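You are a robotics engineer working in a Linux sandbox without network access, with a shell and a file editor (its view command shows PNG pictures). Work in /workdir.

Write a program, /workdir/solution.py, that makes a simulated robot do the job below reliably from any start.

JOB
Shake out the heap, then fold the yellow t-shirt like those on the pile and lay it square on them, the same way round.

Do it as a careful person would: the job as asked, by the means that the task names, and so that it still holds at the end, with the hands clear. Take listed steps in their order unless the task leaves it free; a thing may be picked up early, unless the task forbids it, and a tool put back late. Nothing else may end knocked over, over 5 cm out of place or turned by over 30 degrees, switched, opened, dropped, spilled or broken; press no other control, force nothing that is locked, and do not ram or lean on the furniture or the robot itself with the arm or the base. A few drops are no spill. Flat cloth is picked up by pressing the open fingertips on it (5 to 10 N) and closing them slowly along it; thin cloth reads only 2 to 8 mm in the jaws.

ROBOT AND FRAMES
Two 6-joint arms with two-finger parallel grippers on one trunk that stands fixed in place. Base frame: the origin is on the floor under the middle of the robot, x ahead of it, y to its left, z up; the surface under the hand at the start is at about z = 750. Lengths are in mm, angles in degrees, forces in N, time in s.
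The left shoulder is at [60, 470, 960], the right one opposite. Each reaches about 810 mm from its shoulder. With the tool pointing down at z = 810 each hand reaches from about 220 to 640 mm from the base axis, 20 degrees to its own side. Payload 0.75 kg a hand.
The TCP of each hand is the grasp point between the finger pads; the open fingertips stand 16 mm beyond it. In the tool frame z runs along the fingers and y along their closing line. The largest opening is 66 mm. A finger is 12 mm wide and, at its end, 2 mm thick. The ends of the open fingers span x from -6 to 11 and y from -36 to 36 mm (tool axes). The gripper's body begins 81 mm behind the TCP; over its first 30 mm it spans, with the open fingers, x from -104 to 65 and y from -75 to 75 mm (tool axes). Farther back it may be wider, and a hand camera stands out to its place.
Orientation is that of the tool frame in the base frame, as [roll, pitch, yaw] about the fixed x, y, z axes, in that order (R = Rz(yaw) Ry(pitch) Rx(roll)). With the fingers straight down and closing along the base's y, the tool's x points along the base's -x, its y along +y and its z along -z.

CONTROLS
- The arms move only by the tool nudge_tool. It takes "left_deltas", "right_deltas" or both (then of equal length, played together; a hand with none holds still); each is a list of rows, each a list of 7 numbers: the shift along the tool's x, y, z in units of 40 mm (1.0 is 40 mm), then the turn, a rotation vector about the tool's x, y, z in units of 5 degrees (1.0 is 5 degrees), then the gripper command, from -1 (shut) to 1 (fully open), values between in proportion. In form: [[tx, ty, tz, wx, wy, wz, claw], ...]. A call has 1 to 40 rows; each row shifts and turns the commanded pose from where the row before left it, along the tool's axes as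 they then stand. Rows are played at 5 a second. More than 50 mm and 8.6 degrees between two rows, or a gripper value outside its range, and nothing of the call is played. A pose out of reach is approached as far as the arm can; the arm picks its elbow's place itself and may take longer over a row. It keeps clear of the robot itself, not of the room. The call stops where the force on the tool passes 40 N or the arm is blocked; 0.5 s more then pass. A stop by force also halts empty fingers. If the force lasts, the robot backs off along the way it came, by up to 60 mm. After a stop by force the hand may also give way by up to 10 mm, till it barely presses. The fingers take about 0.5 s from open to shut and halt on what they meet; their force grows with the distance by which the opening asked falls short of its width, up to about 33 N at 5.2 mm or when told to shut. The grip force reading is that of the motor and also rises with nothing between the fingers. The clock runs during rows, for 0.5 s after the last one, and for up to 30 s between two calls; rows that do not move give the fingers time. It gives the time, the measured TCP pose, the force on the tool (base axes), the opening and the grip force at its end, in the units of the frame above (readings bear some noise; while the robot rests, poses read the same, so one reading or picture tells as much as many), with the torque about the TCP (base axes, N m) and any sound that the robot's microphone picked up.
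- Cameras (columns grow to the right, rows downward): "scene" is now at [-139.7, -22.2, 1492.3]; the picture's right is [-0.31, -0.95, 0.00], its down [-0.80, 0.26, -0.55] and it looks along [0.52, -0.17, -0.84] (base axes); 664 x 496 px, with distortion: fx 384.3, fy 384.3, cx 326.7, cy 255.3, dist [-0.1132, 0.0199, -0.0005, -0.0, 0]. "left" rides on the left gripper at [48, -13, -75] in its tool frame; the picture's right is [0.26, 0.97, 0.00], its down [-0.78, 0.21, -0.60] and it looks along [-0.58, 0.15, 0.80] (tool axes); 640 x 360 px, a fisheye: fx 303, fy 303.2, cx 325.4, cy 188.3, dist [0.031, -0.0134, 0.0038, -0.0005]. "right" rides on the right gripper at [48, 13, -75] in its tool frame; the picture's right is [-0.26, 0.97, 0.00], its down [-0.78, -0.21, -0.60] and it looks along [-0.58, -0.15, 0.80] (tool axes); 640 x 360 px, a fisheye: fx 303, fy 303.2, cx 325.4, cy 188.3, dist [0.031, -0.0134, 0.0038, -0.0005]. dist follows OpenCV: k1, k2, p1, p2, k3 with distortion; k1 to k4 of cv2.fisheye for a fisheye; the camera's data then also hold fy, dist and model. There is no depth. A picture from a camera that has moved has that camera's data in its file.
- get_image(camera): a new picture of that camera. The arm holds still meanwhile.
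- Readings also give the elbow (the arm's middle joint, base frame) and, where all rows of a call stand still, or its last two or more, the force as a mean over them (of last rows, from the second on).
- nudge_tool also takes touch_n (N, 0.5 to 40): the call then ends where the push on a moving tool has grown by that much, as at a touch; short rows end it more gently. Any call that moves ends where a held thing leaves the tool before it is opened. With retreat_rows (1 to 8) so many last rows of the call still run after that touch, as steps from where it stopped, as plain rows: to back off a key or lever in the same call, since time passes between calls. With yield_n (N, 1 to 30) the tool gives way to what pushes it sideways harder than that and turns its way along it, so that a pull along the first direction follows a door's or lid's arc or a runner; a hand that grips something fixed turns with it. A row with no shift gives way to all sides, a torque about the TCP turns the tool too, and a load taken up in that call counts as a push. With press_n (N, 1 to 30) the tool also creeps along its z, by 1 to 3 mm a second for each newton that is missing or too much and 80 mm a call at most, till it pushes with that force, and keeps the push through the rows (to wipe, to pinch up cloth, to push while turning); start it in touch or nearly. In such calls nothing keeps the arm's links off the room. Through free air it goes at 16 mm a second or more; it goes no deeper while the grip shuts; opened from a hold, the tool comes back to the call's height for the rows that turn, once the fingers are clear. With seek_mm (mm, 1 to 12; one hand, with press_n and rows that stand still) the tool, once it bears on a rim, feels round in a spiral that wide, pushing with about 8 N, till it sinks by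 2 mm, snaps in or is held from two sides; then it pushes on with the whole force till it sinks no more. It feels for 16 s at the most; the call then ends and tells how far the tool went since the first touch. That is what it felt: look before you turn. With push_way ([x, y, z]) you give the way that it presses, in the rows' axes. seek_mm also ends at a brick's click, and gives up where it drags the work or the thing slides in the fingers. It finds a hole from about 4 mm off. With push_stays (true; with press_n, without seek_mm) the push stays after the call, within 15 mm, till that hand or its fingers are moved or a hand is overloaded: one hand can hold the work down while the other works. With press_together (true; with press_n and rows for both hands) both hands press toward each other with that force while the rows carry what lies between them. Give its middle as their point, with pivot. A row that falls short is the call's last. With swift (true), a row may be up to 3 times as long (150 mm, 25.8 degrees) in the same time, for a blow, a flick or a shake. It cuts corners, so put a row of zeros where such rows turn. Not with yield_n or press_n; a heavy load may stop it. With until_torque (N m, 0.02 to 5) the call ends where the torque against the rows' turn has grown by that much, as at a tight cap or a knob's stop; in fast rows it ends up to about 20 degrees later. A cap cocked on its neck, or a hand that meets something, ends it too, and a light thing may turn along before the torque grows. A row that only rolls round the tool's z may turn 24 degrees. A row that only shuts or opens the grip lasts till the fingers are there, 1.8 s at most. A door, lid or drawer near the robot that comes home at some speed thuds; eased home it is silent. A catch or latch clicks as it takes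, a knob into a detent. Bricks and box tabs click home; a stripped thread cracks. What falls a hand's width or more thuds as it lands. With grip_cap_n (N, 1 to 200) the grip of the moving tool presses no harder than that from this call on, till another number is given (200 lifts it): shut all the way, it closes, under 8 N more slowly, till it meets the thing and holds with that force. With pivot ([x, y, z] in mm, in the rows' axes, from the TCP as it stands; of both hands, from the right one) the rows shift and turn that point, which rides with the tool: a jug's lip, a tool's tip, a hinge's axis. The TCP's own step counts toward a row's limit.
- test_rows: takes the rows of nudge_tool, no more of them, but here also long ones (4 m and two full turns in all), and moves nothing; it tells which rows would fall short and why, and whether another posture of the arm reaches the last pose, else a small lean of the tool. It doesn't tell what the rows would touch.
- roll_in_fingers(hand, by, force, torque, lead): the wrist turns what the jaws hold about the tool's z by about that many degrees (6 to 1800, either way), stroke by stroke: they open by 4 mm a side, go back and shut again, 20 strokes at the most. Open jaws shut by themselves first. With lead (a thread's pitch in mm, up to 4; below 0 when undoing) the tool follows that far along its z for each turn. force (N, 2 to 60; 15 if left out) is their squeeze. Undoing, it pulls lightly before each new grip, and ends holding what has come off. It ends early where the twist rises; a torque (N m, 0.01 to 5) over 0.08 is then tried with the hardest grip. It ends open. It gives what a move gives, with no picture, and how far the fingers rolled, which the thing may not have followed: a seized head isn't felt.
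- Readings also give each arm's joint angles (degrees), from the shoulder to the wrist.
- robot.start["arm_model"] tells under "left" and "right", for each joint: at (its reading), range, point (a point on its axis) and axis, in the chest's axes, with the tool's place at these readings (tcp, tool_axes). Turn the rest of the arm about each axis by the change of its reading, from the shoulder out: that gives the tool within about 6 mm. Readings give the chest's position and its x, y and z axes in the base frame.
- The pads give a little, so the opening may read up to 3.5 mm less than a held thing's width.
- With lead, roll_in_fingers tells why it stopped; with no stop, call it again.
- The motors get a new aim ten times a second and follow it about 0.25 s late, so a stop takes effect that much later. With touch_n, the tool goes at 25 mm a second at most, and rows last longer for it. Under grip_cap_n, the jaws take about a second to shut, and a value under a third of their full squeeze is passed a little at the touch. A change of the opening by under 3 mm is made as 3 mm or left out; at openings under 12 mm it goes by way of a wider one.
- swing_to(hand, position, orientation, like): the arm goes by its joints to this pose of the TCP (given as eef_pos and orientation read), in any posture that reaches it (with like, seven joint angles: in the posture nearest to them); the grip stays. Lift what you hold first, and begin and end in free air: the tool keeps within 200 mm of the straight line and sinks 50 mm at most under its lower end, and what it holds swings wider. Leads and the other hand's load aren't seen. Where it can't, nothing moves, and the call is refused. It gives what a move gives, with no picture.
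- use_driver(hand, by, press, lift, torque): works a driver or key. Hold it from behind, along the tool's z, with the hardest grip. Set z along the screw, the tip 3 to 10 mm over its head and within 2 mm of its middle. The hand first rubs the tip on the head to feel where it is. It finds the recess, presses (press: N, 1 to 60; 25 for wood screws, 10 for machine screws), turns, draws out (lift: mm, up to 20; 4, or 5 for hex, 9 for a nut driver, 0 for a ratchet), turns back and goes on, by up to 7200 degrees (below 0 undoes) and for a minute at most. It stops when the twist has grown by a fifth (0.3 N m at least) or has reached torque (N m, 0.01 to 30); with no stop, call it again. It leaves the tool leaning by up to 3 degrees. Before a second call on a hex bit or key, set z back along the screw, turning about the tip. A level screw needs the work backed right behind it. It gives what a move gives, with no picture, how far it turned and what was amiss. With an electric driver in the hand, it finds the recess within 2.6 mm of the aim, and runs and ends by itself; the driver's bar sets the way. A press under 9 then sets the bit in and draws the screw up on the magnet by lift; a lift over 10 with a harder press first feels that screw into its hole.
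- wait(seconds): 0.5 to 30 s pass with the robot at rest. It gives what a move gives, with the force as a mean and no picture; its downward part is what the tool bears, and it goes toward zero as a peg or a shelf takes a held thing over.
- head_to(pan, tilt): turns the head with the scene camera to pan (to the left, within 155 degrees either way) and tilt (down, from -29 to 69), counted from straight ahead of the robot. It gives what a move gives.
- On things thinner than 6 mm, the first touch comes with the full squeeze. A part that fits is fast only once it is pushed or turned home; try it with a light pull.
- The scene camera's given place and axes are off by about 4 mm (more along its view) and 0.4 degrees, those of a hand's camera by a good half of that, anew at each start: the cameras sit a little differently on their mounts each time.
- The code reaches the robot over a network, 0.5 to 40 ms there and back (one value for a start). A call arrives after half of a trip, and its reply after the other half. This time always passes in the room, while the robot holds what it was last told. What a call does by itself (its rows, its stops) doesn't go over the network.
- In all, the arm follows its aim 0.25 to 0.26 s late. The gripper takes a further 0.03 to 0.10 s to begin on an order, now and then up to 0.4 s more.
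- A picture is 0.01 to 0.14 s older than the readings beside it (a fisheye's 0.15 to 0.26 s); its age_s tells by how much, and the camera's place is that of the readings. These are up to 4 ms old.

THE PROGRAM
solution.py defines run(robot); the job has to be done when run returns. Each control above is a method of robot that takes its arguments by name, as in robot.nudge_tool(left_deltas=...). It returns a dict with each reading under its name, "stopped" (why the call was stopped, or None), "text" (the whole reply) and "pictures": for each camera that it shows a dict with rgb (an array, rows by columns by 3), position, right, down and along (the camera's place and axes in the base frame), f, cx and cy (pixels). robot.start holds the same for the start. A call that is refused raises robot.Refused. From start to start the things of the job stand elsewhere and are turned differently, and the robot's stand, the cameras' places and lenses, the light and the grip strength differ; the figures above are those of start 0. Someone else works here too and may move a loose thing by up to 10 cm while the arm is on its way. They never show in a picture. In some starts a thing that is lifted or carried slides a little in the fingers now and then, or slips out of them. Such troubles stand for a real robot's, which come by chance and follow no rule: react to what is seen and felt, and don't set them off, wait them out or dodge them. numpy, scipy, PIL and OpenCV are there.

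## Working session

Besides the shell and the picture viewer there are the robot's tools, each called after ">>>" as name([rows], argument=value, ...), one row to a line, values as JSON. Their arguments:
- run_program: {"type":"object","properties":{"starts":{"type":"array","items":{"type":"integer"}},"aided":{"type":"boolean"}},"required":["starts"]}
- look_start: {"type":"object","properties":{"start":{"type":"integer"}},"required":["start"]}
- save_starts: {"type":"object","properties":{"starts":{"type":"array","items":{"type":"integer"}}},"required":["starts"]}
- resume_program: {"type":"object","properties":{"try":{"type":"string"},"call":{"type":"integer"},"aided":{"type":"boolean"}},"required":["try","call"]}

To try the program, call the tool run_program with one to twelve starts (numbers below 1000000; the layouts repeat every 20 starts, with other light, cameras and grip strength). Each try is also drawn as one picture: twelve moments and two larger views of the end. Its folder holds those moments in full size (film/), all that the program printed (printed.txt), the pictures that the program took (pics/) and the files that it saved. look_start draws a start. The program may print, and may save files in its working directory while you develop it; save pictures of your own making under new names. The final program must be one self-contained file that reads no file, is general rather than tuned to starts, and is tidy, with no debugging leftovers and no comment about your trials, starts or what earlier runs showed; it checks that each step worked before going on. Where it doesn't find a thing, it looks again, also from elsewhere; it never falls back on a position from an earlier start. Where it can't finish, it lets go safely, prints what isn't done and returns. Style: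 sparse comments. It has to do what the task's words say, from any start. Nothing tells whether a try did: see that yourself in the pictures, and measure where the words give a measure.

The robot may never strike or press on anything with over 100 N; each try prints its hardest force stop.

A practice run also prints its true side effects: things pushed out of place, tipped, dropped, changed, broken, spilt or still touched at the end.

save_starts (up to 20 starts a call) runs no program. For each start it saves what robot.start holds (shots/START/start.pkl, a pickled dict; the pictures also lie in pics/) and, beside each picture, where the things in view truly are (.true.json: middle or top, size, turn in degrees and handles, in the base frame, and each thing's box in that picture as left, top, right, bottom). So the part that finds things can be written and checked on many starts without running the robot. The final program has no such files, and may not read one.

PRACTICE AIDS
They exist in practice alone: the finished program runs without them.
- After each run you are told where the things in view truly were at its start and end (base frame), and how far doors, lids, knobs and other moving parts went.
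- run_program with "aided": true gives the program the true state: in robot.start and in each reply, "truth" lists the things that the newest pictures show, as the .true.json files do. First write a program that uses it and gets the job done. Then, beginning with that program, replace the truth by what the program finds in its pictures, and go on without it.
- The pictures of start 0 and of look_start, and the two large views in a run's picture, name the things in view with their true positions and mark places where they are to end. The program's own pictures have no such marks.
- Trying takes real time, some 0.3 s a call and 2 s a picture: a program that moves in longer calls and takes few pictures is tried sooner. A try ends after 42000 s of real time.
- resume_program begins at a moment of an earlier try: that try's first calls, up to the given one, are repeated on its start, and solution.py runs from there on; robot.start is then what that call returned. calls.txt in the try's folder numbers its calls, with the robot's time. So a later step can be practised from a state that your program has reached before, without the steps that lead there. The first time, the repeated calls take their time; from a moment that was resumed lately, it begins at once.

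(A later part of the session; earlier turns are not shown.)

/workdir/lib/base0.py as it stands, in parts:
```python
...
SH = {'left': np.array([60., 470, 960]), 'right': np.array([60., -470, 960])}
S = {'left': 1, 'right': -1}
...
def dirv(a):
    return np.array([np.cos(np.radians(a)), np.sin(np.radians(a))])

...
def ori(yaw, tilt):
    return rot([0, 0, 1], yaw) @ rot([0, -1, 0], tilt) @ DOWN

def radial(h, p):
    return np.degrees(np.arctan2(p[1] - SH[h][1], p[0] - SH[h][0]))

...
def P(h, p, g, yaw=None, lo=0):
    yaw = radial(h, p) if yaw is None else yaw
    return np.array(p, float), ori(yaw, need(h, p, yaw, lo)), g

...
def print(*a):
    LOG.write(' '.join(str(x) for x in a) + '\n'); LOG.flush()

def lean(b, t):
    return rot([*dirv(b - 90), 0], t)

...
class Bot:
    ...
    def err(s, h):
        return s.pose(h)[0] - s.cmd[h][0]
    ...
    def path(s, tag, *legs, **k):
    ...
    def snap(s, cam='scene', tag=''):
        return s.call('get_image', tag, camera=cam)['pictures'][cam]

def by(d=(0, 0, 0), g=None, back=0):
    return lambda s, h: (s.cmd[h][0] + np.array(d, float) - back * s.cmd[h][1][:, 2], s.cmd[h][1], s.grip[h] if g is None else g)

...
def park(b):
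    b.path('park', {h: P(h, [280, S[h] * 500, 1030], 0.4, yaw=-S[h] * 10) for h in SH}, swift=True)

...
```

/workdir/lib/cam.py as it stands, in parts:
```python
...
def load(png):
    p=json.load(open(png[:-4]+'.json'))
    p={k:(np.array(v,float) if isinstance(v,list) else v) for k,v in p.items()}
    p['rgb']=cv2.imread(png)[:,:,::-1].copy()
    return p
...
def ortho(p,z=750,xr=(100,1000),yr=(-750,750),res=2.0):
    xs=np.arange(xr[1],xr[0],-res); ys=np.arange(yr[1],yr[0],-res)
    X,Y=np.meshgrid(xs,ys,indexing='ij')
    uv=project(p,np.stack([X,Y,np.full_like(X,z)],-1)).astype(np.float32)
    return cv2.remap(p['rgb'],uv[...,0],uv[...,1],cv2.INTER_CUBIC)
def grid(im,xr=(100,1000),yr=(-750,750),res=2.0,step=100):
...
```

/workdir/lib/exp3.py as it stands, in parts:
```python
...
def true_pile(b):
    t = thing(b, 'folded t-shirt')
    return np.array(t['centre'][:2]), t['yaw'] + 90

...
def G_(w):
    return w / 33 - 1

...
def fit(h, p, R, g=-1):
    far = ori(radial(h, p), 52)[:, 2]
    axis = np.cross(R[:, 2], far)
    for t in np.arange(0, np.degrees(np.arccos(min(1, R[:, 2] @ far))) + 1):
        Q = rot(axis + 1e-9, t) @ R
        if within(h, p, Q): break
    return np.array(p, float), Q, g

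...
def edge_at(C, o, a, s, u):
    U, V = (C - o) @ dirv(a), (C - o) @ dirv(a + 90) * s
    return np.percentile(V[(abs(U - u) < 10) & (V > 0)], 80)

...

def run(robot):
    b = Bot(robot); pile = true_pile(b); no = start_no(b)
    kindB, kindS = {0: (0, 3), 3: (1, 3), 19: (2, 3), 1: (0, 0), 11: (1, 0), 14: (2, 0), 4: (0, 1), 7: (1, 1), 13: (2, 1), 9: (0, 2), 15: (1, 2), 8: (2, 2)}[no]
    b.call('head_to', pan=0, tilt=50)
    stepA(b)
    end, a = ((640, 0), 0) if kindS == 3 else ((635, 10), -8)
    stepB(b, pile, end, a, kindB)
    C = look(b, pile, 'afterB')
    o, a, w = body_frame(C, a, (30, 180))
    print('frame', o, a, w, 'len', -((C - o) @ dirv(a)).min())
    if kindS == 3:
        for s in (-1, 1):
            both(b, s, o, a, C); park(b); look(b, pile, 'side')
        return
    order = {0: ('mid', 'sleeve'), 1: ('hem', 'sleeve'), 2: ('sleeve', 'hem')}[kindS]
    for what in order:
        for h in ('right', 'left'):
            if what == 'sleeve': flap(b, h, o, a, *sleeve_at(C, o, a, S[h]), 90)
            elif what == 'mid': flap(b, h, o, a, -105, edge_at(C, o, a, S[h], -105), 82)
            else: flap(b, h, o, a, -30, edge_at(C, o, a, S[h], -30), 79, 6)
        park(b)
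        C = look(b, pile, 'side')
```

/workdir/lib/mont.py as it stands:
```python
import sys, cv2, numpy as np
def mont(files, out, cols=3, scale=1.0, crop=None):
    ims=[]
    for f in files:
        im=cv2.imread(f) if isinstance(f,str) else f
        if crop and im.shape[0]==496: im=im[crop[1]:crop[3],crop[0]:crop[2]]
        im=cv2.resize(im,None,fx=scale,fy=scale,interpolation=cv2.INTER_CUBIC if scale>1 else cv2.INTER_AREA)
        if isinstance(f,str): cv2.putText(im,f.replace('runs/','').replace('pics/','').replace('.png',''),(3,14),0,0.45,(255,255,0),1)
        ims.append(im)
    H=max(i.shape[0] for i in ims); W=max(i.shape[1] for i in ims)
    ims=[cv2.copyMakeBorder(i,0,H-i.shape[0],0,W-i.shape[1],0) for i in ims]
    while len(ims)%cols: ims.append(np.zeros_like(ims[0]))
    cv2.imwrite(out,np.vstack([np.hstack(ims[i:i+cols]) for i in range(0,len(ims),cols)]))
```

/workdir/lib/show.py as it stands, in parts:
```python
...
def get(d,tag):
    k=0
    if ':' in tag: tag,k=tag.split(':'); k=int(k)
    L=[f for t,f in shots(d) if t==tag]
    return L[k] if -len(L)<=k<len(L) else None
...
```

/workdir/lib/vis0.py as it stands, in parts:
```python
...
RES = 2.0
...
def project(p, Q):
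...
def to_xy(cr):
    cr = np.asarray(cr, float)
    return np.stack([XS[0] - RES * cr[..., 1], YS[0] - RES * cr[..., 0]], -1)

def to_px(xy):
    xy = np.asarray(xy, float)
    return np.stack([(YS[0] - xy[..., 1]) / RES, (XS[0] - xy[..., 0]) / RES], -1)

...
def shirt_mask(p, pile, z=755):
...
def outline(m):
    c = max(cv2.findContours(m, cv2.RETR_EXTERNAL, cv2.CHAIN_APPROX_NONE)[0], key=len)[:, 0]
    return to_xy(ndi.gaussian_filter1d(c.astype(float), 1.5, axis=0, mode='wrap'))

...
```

View /workdir/tmp/o.png

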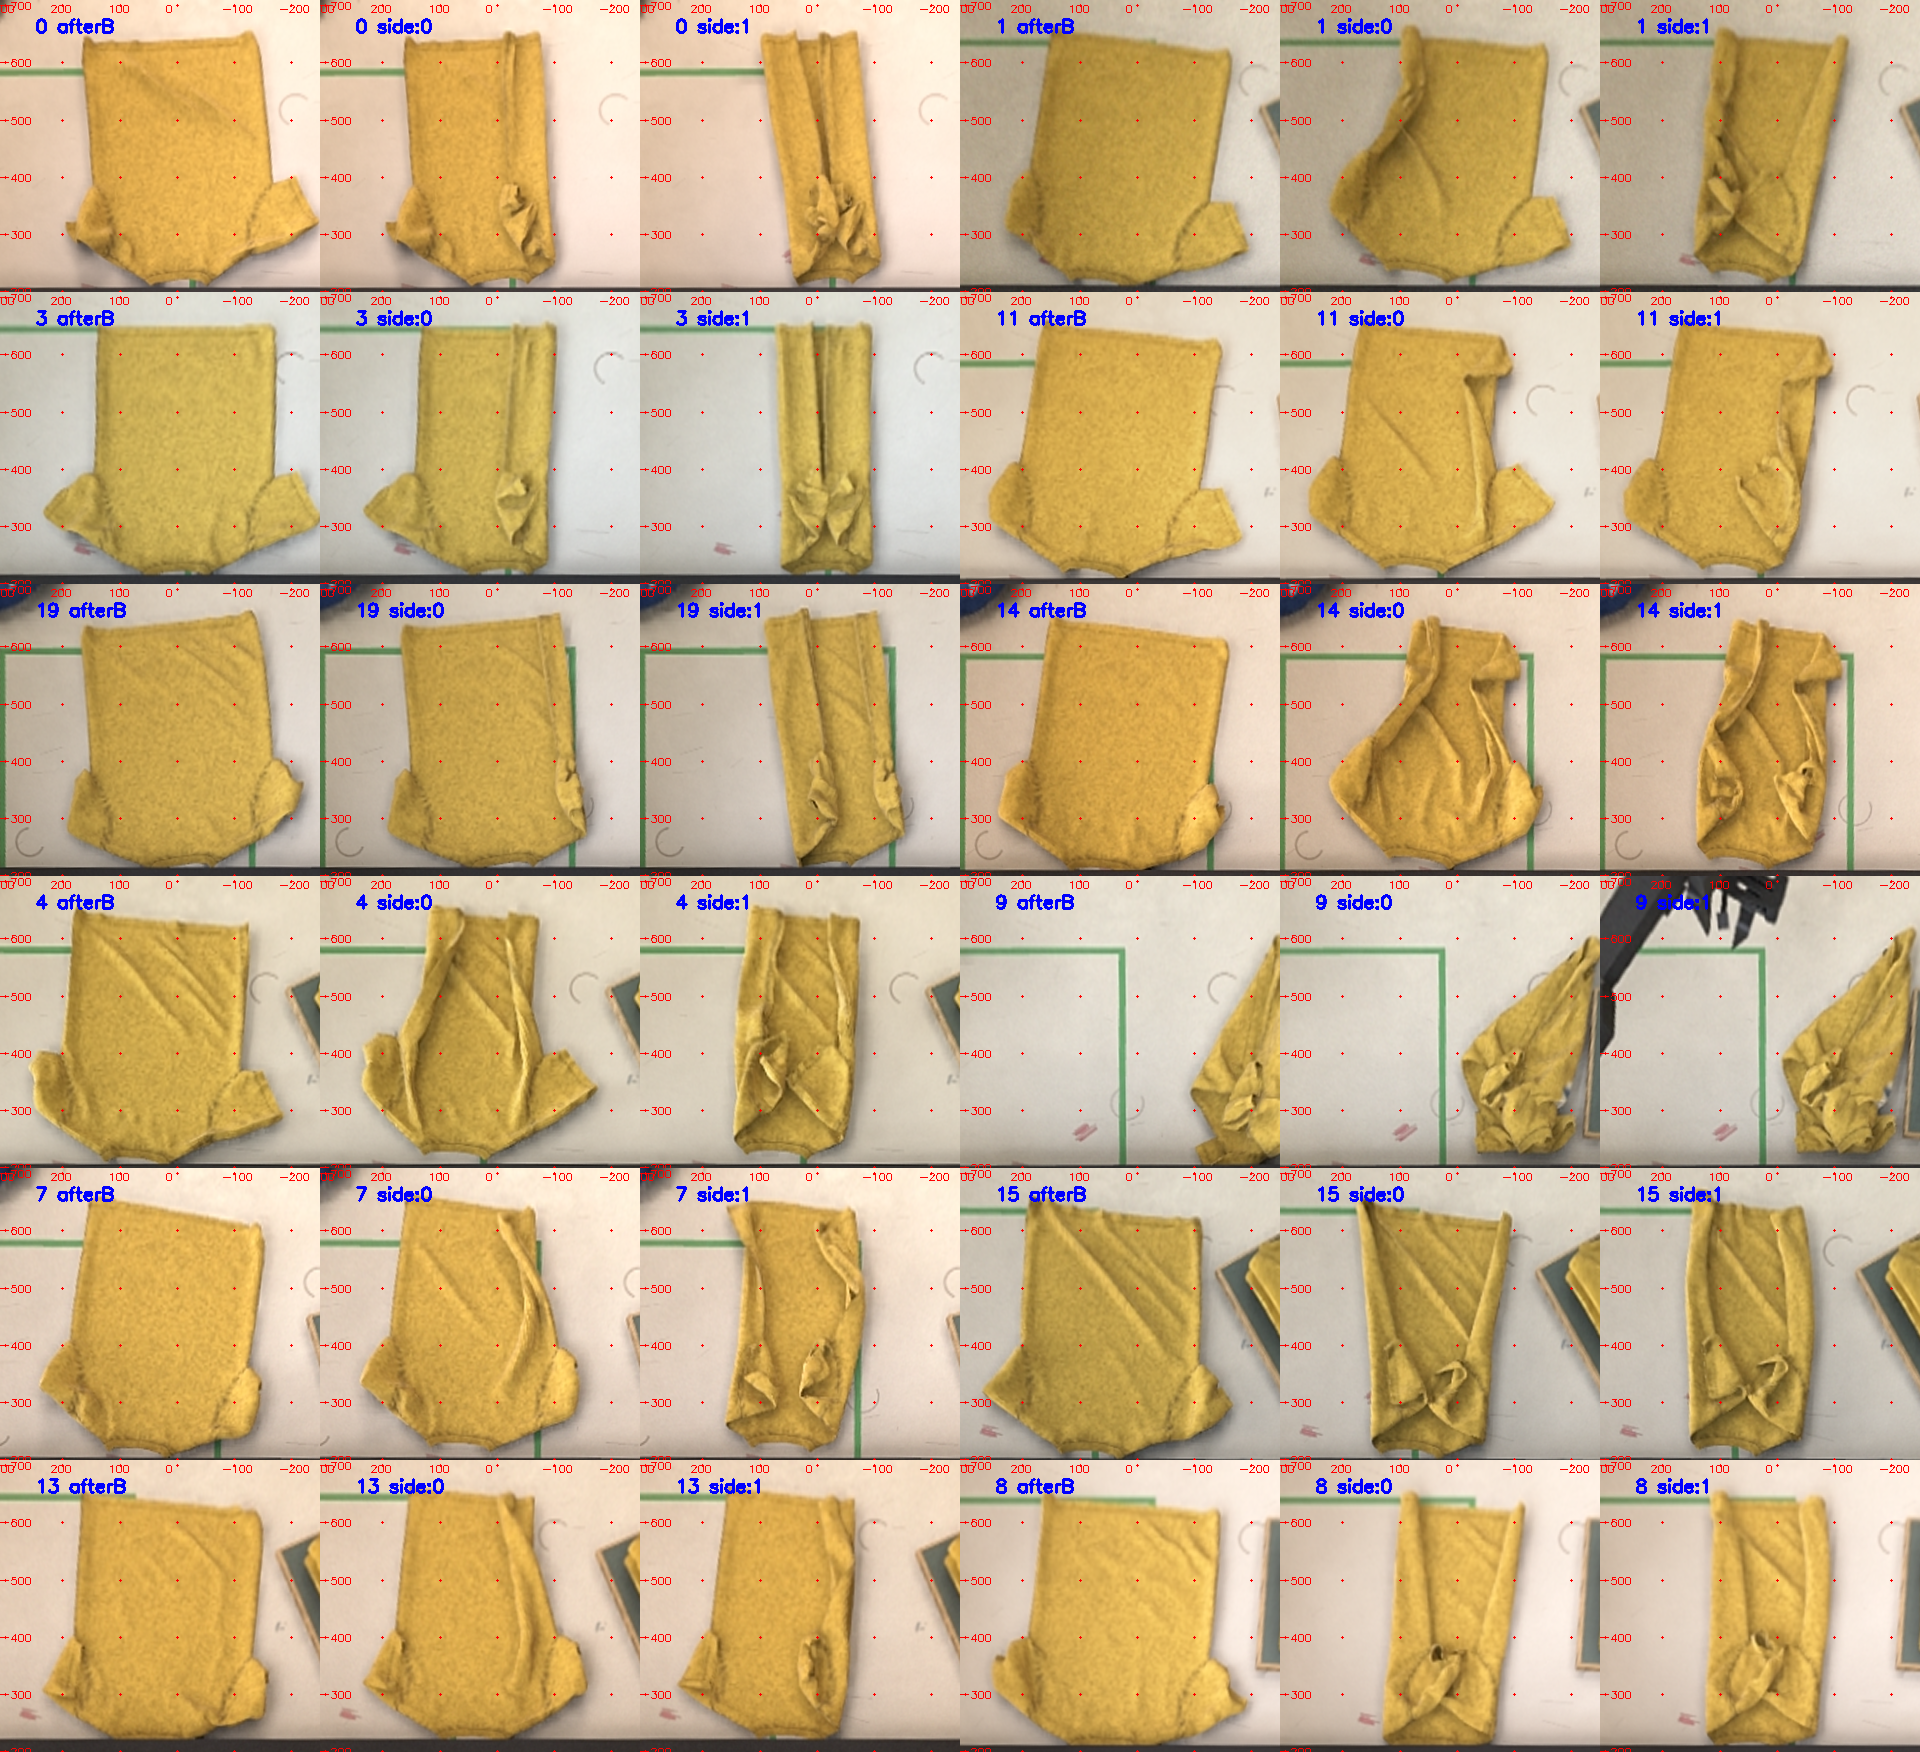

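```bash
cd /workdir; for s in 0 3 19 1 11 14 4 7 13 9 15 8; do echo -n "$s: "; grep -A1 -E "get_image (afterB|side)" runs/008_start$s/log.txt | grep -E "T " | awk '{printf "%s ", $NF}'; echo -n " w: "; grep -A2 "nudge_tool shut" runs/008_start$s/log.txt | grep -E "^    [lr] " | sed -E 's/^    ([lr]).* w ([0-9.]+) .*/\1\2/' | tr '\n' ' '; grep -c "left the tool" runs/008_start$s/log.txt; done; grep -n "stop [^N]" runs/008_start9/log.txt | cut -c1-170; python3 - <<'EOF'
import sys; sys.path.insert(0,'lib')
import show,cv2,numpy as np
from mont import mont
T=[]
for s,t in ((3,'side:1'),(8,'side:1'),(15,'side:1'),(3,'held:0'),(3,'hang'),(0,'hang'),(19,'hang'),(11,'hang')):
    im=cv2.imread(show.get(f'runs/008_start{s}',t))
    im=im[150:400,200:450] if 'hang' not in t else im[30:380,150:500]
    im=cv2.resize(im,(480,480),interpolation=cv2.INTER_CUBIC); cv2.putText(im,f'{s} {t}',(5,20),0,.6,(255,0,0),2); T.append(im)
mont(T,'tmp/o.png',4)
EOF
```

```text
0: 789.0 789.0 798.0  w: l3.0 r7.2 l2.2 r4.5 l3.2 r2.6 l3.2 r4.3 0
3: 774.0 792.0 789.0  w: l4.1 r3.3 l4.4 r3.7 l3.3 r4.1 l1.9 r4.1 0
19: 781.0 791.0 793.0  w: l3.5 r6.5 l4.6 r2.4 l3.1 r1.7 l3.5 r3.7 0
1: 780.0 785.0 796.0  w: l2.4 r8.4 l2.2 r3.6 r1.4 l3.1 r3.4 l1.9 2
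11: 775.0 779.0 788.0  w: l4.4 r6.7 l4.1 r4.1 r3.0 l0.0 r3.0 l0.0 2
14: 784.0 788.0 789.0  w: l3.4 r3.5 l3.0 r4.3 r3.2 l4.5 r2.9 l5.8 0
4: 778.0 780.0 789.0  w: l2.4 r5.6 l2.2 r1.8 r1.6 l2.8 r2.2 l3.2 0
7: 792.0 791.0 795.0  w: l2.2 r8.7 l2.5 r4.3 r4.0 l0.0 r4.3 l1.6 0
13: 777.0 777.0 791.0  w: l3.5 r8.5 l4.1 r3.6 r3.5 l0.0 r6.9 l1.3 0
9: 834.0 809.0 809.0  w: l4.4 r7.9 l5.3 r3.3 r4.6 4
15: 773.0 777.0 776.0  w: l3.8 r6.5 l2.2 r3.4 r3.6 l2.5 r3.3 l3.1 0
8: 783.0 794.0 794.0  w: l2.3 r3.8 l2.3 r3.8 r3.4 l5.3 r2.3 l4.9 0
73:#20 nudge_tool stretch dt 45 04:16 clock 29.5 stop stopped in row 1 (left hand): the held thing left the tool; the commanded pose is now the measured one
79:#21 nudge_tool stretch dt 26 04:17 clock 30.4 stop stopped in row 1 (left hand): the held thing left the tool; the commanded pose is now the measured one
142:#37 nudge_tool down dt 60 04:25 clock 50.7 stop stopped in row 10 (right hand): the force on the tool passed its limit at 52 N (the readings are from after the stop);
148:#38 nudge_tool shut dt 60 04:26 clock 52.1 stop stopped in row 4 (right hand): the force on the tool passed its limit at 45 N (the readings are from after the stop); 
209:#53 nudge_tool flap dt 41 04:33 clock 74.7 stop stopped in row 4 (right hand): the force on the tool passed its limit at 50 N (the readings are from after the stop); 
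250:#62 nudge_tool away dt 9 04:34 clock 88.2 stop stopped in row 3 (left hand): the arm was blocked; the commanded pose is now the measured one
```

View /workdir/tmp/o.png

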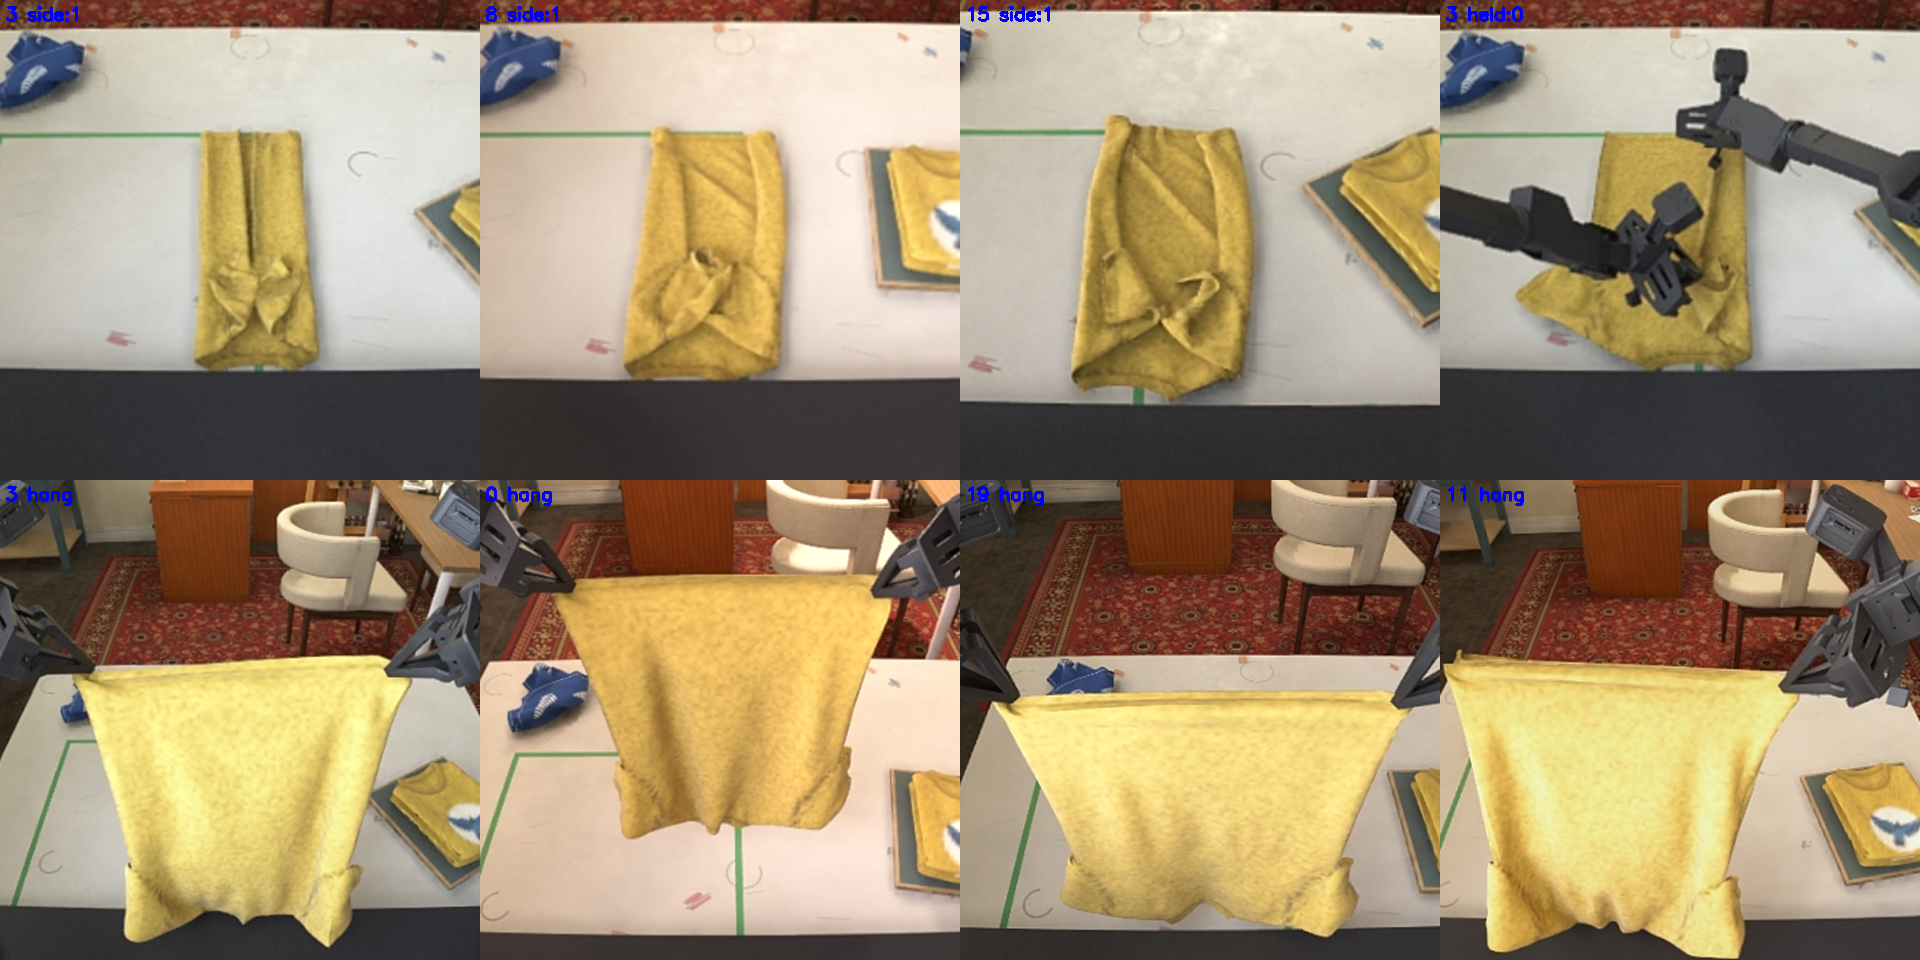

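```bash
cd /workdir; tail -3 runs/008_start3/calls.txt | cut -c1-200; tail -2 runs/008_start8/calls.txt | cut -c1-100; tail -2 runs/008_start15/calls.txt| cut -c1-100; cat runs/007_start3/pics/005_right.json
cat > lib/vis1.py <<'EOF'

def hand_offset(p, m, at, z=756, name=None):
    """How far the hand truly is from where it is read, in the frame of the scene mask m."""
    r, k = 45, 18
    c = np.round(to_px(at)).astype(int)
    g = np.mgrid[-r:r + 1, -r:r + 1]
    xy = to_xy(np.stack([c[0] + g[1], c[1] + g[0]], -1))
    uv = project(p, np.dstack([xy, np.full(xy.shape[:2], z)])).astype(np.float32)
    im = cv2.remap(np.ascontiguousarray(p['rgb']), uv[..., 0], uv[..., 1], cv2.INTER_LINEAR).astype(np.float32) + 1e-3
    hue = im[..., 2] / im[..., 0]
    lit = im[..., 0] > 0.5 * np.percentile(im[..., 0], 90)
    cloth = lit & (hue < 0.6); bare = ndi.binary_erosion(lit & (hue > 0.68), iterations=1)
    w = np.exp(-(g[0] ** 2 + g[1] ** 2) / (2 * 24 ** 2))
    t = (w * (ndi.binary_erosion(cloth, iterations=1).astype(float) - bare)).astype(np.float32)
    big = cv2.getRectSubPix(m.astype(np.float32) * 2 - 1, (2 * (r + k) + 1,) * 2, tuple(map(float, c)))
    score = cv2.matchTemplate(cv2.GaussianBlur(big, (0, 0), 2), t, cv2.TM_CCORR)
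    d = np.mgrid[-k:k + 1, -k:k + 1]
    score = score / np.abs(t).sum()
    i = np.unravel_index(np.argmax(score - 1.2e-4 * (d[0] ** 2 + d[1] ** 2)), score.shape)
    off = -RES * (np.array(i) - k)
    if name:
        v = im.astype(np.uint8).copy(); sub = (big[i[0]:i[0] + 2 * r + 1, i[1]:i[1] + 2 * r + 1] > 0).astype(np.uint8)
        v = cv2.resize(v, None, fx=3, fy=3); cs = cv2.findContours(cv2.resize(sub, None, fx=3, fy=3), cv2.RETR_LIST, cv2.CHAIN_APPROX_NONE)[0]
        cv2.drawContours(v, cs, -1, (255, 0, 0), 1); cv2.circle(v, (3 * r + 1, 3 * r + 1), 3, (0, 0, 255), -1)
        cv2.putText(v, f'{name} {off} {score[i]:.2f}', (3, 15), 0, .45, (0, 0, 255), 1); cv2.imwrite(f'al_{name}.png', v[:, :, ::-1])
    return off, score[i]
EOF
python3 - <<'EOF'
s=open('/workdir/lib/exp3.py').read()
open('/workdir/lib/com3.py','w').write(s[:s.index('def run(')])
EOF
cat > lib/exp4.py <<'EOF'

def see(b, pile, tag, z=755):
    b.mask = shirt_mask(b.snap(tag=tag), pile, z)[0]
    return outline(b.mask)

def hover(b, T, w, z=795, plane=756):
    """T: hand -> (xy, R). Returns the read-minus-true offsets."""
    b.path('hover', {h: (np.array([*p, 870]), R, G_(w)) for h, (p, R) in T.items()}, {h: (np.array([*p, z]), R, G_(w)) for h, (p, R) in T.items()})
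    D = {}
    for h, (p, R) in T.items():
        off, sc = hand_offset(b.snap(h, 'al'), b.mask, p, plane, f'{b.n}{h[0]}')
        D[h] = -off - b.err(h)[:2]
        print('   align', h, off, round(sc, 2), 'err', np.round(b.err(h)))
    return D

def parked(b):
    for h in SH:
        p, R, g = P(h, [280, S[h] * 500, 1030], 0.4, yaw=-S[h] * 10); b.cmd[h] = (p, R); b.grip[h] = g

def strip_frame(C):
    a = 0
    for _ in range(2):
        e, n = dirv(a), dirv(a + 90); u, v = C @ e, C @ n
        band = (u > u.min() + 50) & (u < u.max() - 30); mid = (v[band].max() + v[band].min()) / 2
        f = [np.polyfit(u[band & (s * (v - mid) > 0)] - u.max(), v[band & (s * (v - mid) > 0)], 1) for s in (1, -1)]
        o = np.percentile(u, 95) * e + (f[0][1] + f[1][1]) / 2 * n
        a += np.degrees(np.arctan((f[0][0] + f[1][0]) / 2))
    return o, a

def half_fold(b, pile):
    C = see(b, pile, 'strip', 757)
    o, a = strip_frame(C); e, n = dirv(a), dirv(a + 90)
    u, v = (C - o) @ e, (C - o) @ n
    top = u[(abs(v) > 60) & (abs(v) < 75)].min()
    hw = {h: edge_at(C, o, a, S[h], -25) for h in SH}
    G = {h: o - 10 * e + S[h] * (hw[h] - 14) * n for h in SH}
    R = {h: fit(h, [*G[h], 742], ori(radial(h, G[h]), 30))[1] for h in SH}
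    print('strip', o, a, 'top', top, hw)
    D = hover(b, {h: (G[h], R[h]) for h in SH}, 44)
    b.path('down', {h: (np.array([*(G[h] + D[h]), 770]), R[h], G_(44)) for h in SH}, {h: (np.array([*(G[h] + D[h]), 742]), R[h], G_(44)) for h in SH})
    b.path('shut', dict({h: by((0, 0, 4), -1) for h in SH}, n=3), {})
    du = top + 10 + 28
    Rend = {h: lean(a - S[h] * 90, 28) @ ori(radial(h, G[h]), 0) for h in SH}
    def at(f, z):
        return dict({h: fit(h, [*(G[h] + D[h] + f * du * e - S[h] * 4 * n), z], Rot.from_rotvec(Rot.from_matrix(Rend[h] @ R[h].T).as_rotvec() * f).as_matrix() @ R[h]) for h in SH}, step=36)
    b.path('half', at(.04, 800), at(.25, 880), at(.5, 900), at(.8, 860), at(.97, 815), at(1, 782))
    b.snap(tag='held')
    b.path('open', {h: by(g=G_(26)) for h in SH}, {h: by((*(-14 * e), 8)) for h in SH}, {h: by((0, 0, 50), back=40) for h in SH})
    park(b)
    return a

def packet_frame(C, a):
    an = cv2.minAreaRect(C.astype(np.float32))[2]
    a = a + (an - a + 45) % 90 - 45
    e, n = dirv(a), dirv(a + 90); u, v = C @ e, C @ n
    c = (np.percentile(u, 8) + np.percentile(u, 92)) / 2 * e + (np.percentile(v, 10) + np.percentile(v, 90)) / 2 * n
    return c, a

def run(robot):
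    b = Bot(robot); parked(b); b.snap(); pile = true_pile(b)
    a = half_fold(b, pile)
    see(b, pile, 'packet', 765)
EOF
cat lib/base0.py lib/vis0.py lib/vis1.py lib/com3.py lib/exp4.py > solution.py
```

```text
38 68.1 s nudge_tool
39 69.9 s nudge_tool
40 69.9 s get_image
53 85.2 s nudge_tool
54 85.2 s get_image
54 84.1 s nudge_tool
55 84.1 s get_image
{"position": [518.2, -635.9, 818.2], "right": [-0.9613, -0.2583, 0.0953], "down": [-0.0552, 0.5202, 0.8523], "along": [-0.2697, 0.8141, -0.5143], "f": 303.0, "cx": 325.4, "cy": 188.3, "fy": 303.2, "dist": [0.031, -0.0134, 0.0038, -0.0005], "model": "fisheye", "age_s": 0.245}
```

>>> resume_program(try="008_start3", call=39, aided=true)

```text
start 3: the program ran to its end; ended at 83 s after 12 calls; force stops 0; side effects: bird shirt is still touched; picture: runs/009_start3/film.png
truly, at the start (base frame, mm): t-shirt middle [410.0, -9.0, 780.0], its own corners (two of the hem, then the upper outer ends) [[392.0, -28.0, 762.0], [416.0, -27.0, 751.0], [502.0, -63.0, 751.0], [343.0, 70.0, 766.0]], the middle of its top edge [448.0, 31.0, 752.0], 21% lying open; folded t-shirt middle [420.0, -435.0, 793.0], turned -60.0 degrees; folded t-shirt middle [420.0, -437.0, 772.0], turned -62.0 degrees; shirt board middle [419.0, -434.0, 756.0], turned -61.0 degrees
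truly, at the end (base frame, mm): t-shirt middle [308.0, -20.0, 765.0], its own corners (two of the hem, then the upper outer ends) [[175.0, -2.0, 771.0], [175.0, -46.0, 752.0], [342.0, -89.0, 763.0], [337.0, 50.0, 768.0]], the middle of its top edge [224.0, -20.0, 752.0], 26% lying open; folded t-shirt middle [420.0, -435.0, 793.0], turned -60.0 degrees; folded t-shirt middle [420.0, -437.0, 772.0], turned -62.0 degrees; shirt board middle [419.0, -434.0, 756.0], turned -61.0 degrees
```

>>> resume_program(try="008_start15", call=54, aided=true)

```text
start 15: the program ran to its end; ended at 98 s after 12 calls; force stops 0; side effects: none; picture: runs/010_start15/film.png
truly, at the start (base frame, mm): t-shirt middle [384.0, 27.0, 780.0], its own corners (two of the hem, then the upper outer ends) [[360.0, 16.0, 762.0], [383.0, 8.0, 751.0], [450.0, -56.0, 751.0], [349.0, 125.0, 766.0]], the middle of its top edge [433.0, 50.0, 752.0], 22% lying open; folded t-shirt middle [485.0, -301.0, 793.0], turned -60.0 degrees; folded t-shirt middle [485.0, -304.0, 772.0], turned -61.0 degrees; shirt board middle [484.0, -300.0, 756.0], turned -60.0 degrees
truly, at the end (base frame, mm): t-shirt middle [362.0, 70.0, 764.0], its own corners (two of the hem, then the upper outer ends) [[240.0, 70.0, 786.0], [456.0, 143.0, 758.0], [329.0, 47.0, 757.0], [311.0, 107.0, 759.0]], the middle of its top edge [244.0, 87.0, 752.0], 31% lying open; folded t-shirt middle [485.0, -301.0, 793.0], turned -60.0 degrees; folded t-shirt middle [485.0, -303.0, 772.0], turned -61.0 degrees; shirt board middle [484.0, -300.0, 756.0], turned -60.0 degrees
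```

```bash
ls /workdir/runs | tail -3
```

```text
008_start9
009_start3
010_start15
```

```bash
cd /workdir; for d in 009_start3 010_start15; do grep -v "    T " runs/$d/log.txt | cut -c1-150; ls runs/$d runs/$d/pics | tr '\n' ' '; done
```

```text
#1 get_image  dt 1 04:52 clock None stop None
#2 get_image strip dt 1 04:52 clock None stop None
strip [651.08450478 -10.67931895] 0.8155114567091324 top -430.4788421393251 {'left': np.float64(82.31656120628136), 'right': np.float64(83.01725156010
#3 nudge_tool hover dt 6 04:52 clock 73.5 stop None
    l [642.  57. 802.] err [ 2. -1.  7.] [-0.3  0.6  0.3] F [-5.6, 3.2, 2.4] w 42.9 0.0
    r [643. -80. 798.] err [ 0. -0.  3.] [ 0.3  0.2 -0.4] F [1.4, 0.4, 2.7] w 45.9 0.1
#4 get_image al dt 2 04:52 clock None stop None
   align left [14.  2.] 0.97 err [ 2. -1.  7.]
#5 get_image al dt 2 04:52 clock None stop None
   align right [18. 10.] 0.97 err [ 0. -0.  3.]
#6 nudge_tool down dt 7 04:52 clock 74.5 stop None
    l [630.  53. 755.] err [ 5. -3. 13.] [-0.9 -0.5  0.2] F [-6.3, 4.5, 8.5] w 42.9 0.1
    r [631. -88. 758.] err [ 7.  1. 16.] [ 1.2 -1.  -0.4] F [-0.8, -1.5, 8.0] w 45.9 0.1
#7 nudge_tool shut dt 19 04:53 clock 75.8 stop None
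    l [627.  47. 756.] err [  2. -10.  10.] [-1.4 -0.6 -0.2] F [2.0, -1.5, 4.5] w 3.3 23.0
    r [627. -81. 759.] err [ 4.  8. 13.] [ 1.4 -1.2  0.2] F [1.7, 1.6, 6.1] w 5.9 4.0
#8 nudge_tool half dt 54 04:54 clock 79.7 stop None
    l [238.  42. 791.] err [ 6. -4.  9.] [-0.6 -0.9  0.2] F [1.4, -0.9, 4.7] w 3.3 23.4
    r [234. -90. 787.] err [3. 1. 5.] [ 0.7 -0.8  0.1] F [2.2, 0.6, 3.8] w 3.0 23.0
#9 get_image held dt 1 04:54 clock None stop None
#10 nudge_tool open dt 23 04:54 clock 81.5 stop None
    l [217.  62. 873.] err [-1. -3. -2.] [ 0.3 -0.2 -0.1] F [1.9, -6.5, -3.0] w 26.3 0.1
    r [ 216. -110.  870.] err [-1. -0. -5.] [-0.3 -0.   0.7] F [2.9, 3.4, -3.8] w 26.3 0.1
#11 nudge_tool park dt 17 04:54 clock 82.8 stop None
    l [ 279.  491. 1023.] err [-1. -9. -7.] [-1.7 -0.   0.2] F [-5.1, 1.4, -2.8] w 46.6 0.1
    r [ 276. -494. 1028.] err [-4.  6. -2.] [1.4 0.1 0. ] F [-3.9, -0.3, -3.0] w 46.6 0.1
#12 get_image packet dt 1 04:54 clock None stop None
runs/009_start3: al_4l.png al_5r.png calls.txt film film.png log.txt pics printed.txt solution.py  runs/009_start3/pics: 051_scene.json 051_scene.png 052_scene.json 052_scene.png 054_left.json 054_left.png 055_right.json 055_right.png 060_scene.json 060_scene.png 063_scene.json 063_scene.png #1 get_image  dt 1 05:11 clock None stop None
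#2 get_image strip dt 1 05:11 clock None stop None
strip [653.78136332  64.98133564] 3.3627095204313373 top -424.19759360067167 {'left': np.float64(85.3906127638764), 'right': np.float64(100.4732947336
#3 nudge_tool hover dt 6 05:11 clock 88.1 stop None
    l [642. 135. 798.] err [ 3. -0.  3.] [-0.6  0.1  0.6] F [0.0, -0.4, 3.8] w 45.8 0.2
    r [645. -22. 794.] err [-4. -0. -1.] [ 0.1  1.1 -0. ] F [-10.7, -8.2, 3.7] w 45.8 0.0
#4 get_image al dt 2 05:11 clock None stop None
   align left [-12.   6.] 0.93 err [ 3. -0.  3.]
#5 get_image al dt 2 05:11 clock None stop None
   align right [-14.  -6.] 0.91 err [-4. -0. -1.]
#6 nudge_tool down dt 8 05:12 clock 89.0 stop None
    TEXT right hand out of reach, approached as far as the arm can: row 2 (row 2: joint 2 at its end (1 is at the shoulder); short by 29.0 mm and 0.0 
    l [656. 127. 762.] err [ 7. -3. 20.] [-1.4 -1.1  0.6] F [-11.6, 6.9, 15.3] w 45.8 0.6
    r [661. -14. 768.] err [-6.  2. 26.] [0.2 0.8 0.2] F [-15.5, -10.6, 5.0] w 45.8 0.1
#7 nudge_tool shut dt 21 05:12 clock 90.4 stop None
    l [654. 120. 763.] err [  5. -10.  17.] [-1.3 -1.3 -0.2] F [2.6, -3.0, 8.8] w 7.2 4.6
    r [661. -15. 766.] err [-6.  1. 20.] [-0.2  1.2  0.1] F [-10.9, -6.4, 1.4] w 0.0 22.6
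#8 nudge_tool half dt 68 05:13 clock 94.4 stop None
    l [271. 102. 788.] err [ 7. -1.  6.] [-0.5 -0.6  0.5] F [2.3, -1.4, 2.6] w 3.4 31.8
    r [282. -33. 818.] err [ 1.  1. 36.] [ 0.5 -0.6 -0.3] F [1.3, 0.6, 4.4] w 0.0 22.7
#9 get_image held dt 2 05:13 clock None stop None
#10 nudge_tool open dt 32 05:14 clock 96.4 stop None
    l [247. 122. 870.] err [-1.  0. -6.] [ 0.6  0.1 -0.4] F [1.5, -2.9, -4.4] w 26.4 0.1
    r [263. -55. 895.] err [-5. -1. 20.] [-0.6  0.4  0.3] F [-0.6, 0.3, -5.1] w 25.9 0.2
#11 nudge_tool park dt 14 05:14 clock 97.8 stop None
    l [ 278.  494. 1028.] err [-2. -6. -2.] [-1.1  0.2  0.3] F [-5.4, -1.8, -4.0] w 46.2 0.0
    r [ 271. -500. 1053.] err [-9.  0. 23.] [ 1.6  0.4 -0.3] F [-0.6, 1.2, -4.6] w 46.0 0.0
#12 get_image packet dt 1 05:14 clock None stop None
runs/010_start15: al_4l.png al_5r.png calls.txt film film.png log.txt pics printed.txt solution.py  runs/010_start15/pics: 069_scene.json 069_scene.png 070_scene.json 070_scene.png 072_left.json 072_left.png 073_right.json 073_right.png 078_scene.json 078_scene.png 081_scene.json 081_scene.png 
```

```bash
cd /workdir; cat > lib/view.py <<'EOF'
"""python3 lib/view.py cols size item...   item = RUN_START:tag[:k][@x0,x1,y0,y1] (raw crop) or a file path/glob"""
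import sys,glob; sys.path.insert(0,'/workdir/lib')
import show,cv2,numpy as np
from mont import mont
cols,size=int(sys.argv[1]),int(sys.argv[2]); T=[]
for it in sys.argv[3:]:
    crop=None
    if '@' in it: it,c=it.split('@'); crop=[int(x) for x in c.split(',')]
    if '/' in it: fs=sorted(glob.glob(it))
    else:
        d,t=it.split(':',1); r,s=d.split('_'); fs=[show.get(f'/workdir/runs/{r}_start{s}',t)]
    for f in fs:
        im=cv2.imread(f) if f else np.zeros((360,640,3),np.uint8)
        if crop: im=im[crop[2]:crop[3],crop[0]:crop[1]]
        k=size/max(im.shape[:2]); im=cv2.resize(im,None,fx=k,fy=k,interpolation=cv2.INTER_CUBIC)
        if '/' not in it: cv2.putText(im,it,(5,im.shape[0]-8),0,.55,(255,0,0),2)
        T.append(im)
H=max(t.shape[0] for t in T)
T=[cv2.copyMakeBorder(t,0,H-t.shape[0],0,size-t.shape[1],0) for t in T]
mont(T,'/workdir/tmp/o.png',cols)
EOF
python3 lib/view.py 4 420 'runs/009_start3/al_*' 'runs/010_start15/al_*' 009_3:held@200,450,200,450 009_3:packet@230,420,240,430 010_15:held@200,450,200,450 010_15:packet@200,420,220,440
```

```text
(no output)
```

View /workdir/tmp/o.png

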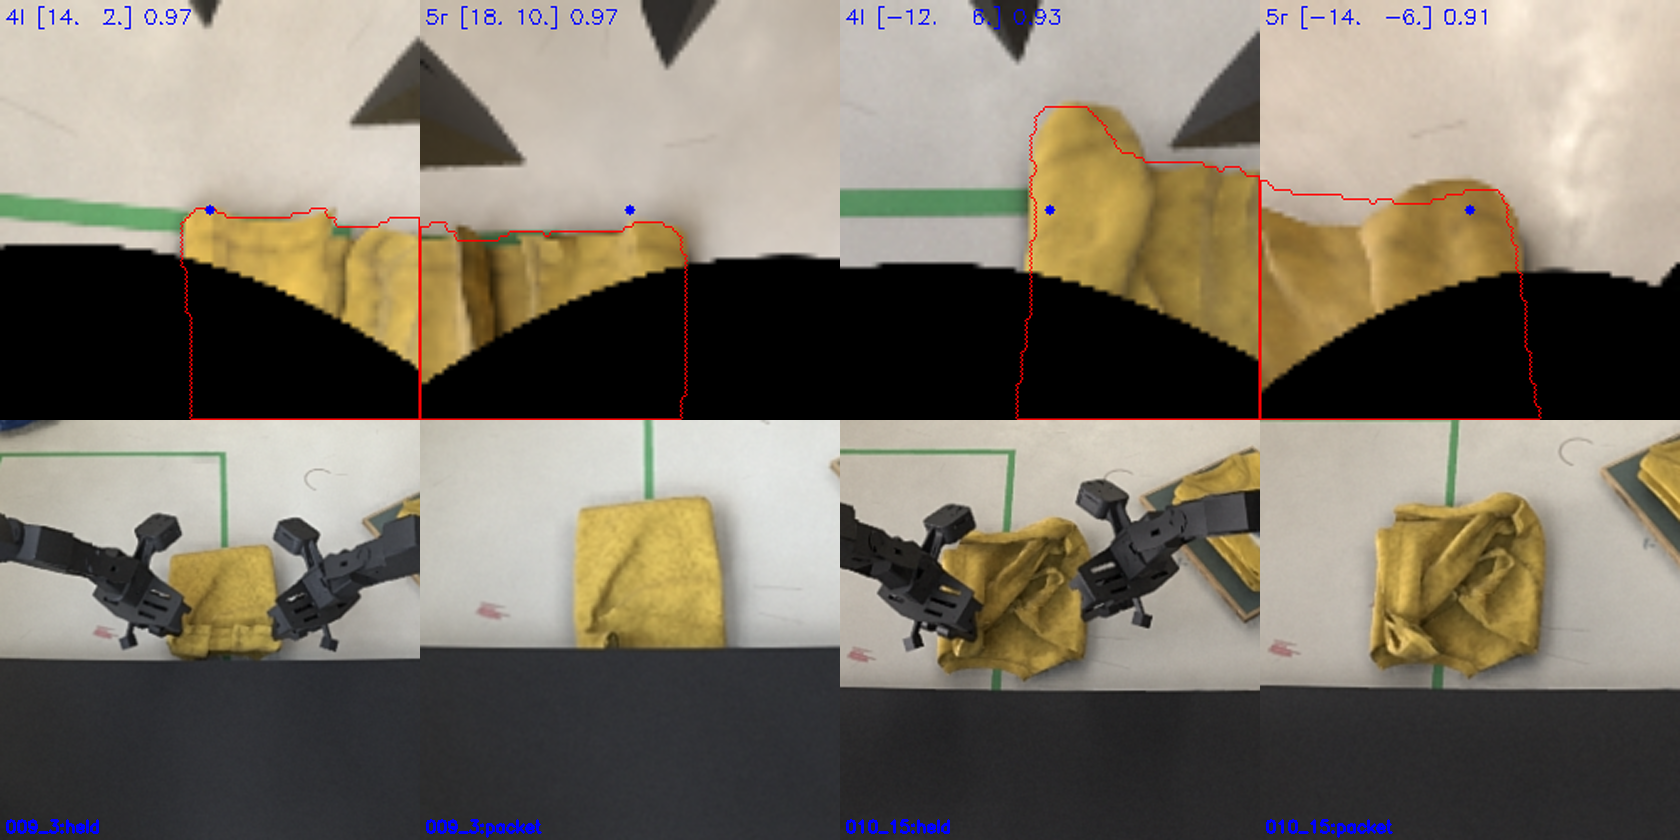

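```bash
cd /workdir; python3 - <<'EOF'
import sys; sys.path.insert(0,'lib')
import cam,cv2
from mont import mont
T=[]
for s in (12,6,2,5,18,16,17,10):
    im=cam.grid(cam.ortho(cam.load(f'shots/{s}/pics/000_scene.png'),z=750,xr=(100,1050),yr=(-800,800),res=3.4),(100,1050),(-800,800),3.4,200)[:,:,::-1].copy()
    cv2.putText(im,str(s),(40,40),0,.8,(255,0,0),2); T.append(im)
mont(T,'tmp/o.png',4)
EOF
```

```text
(no output)
```

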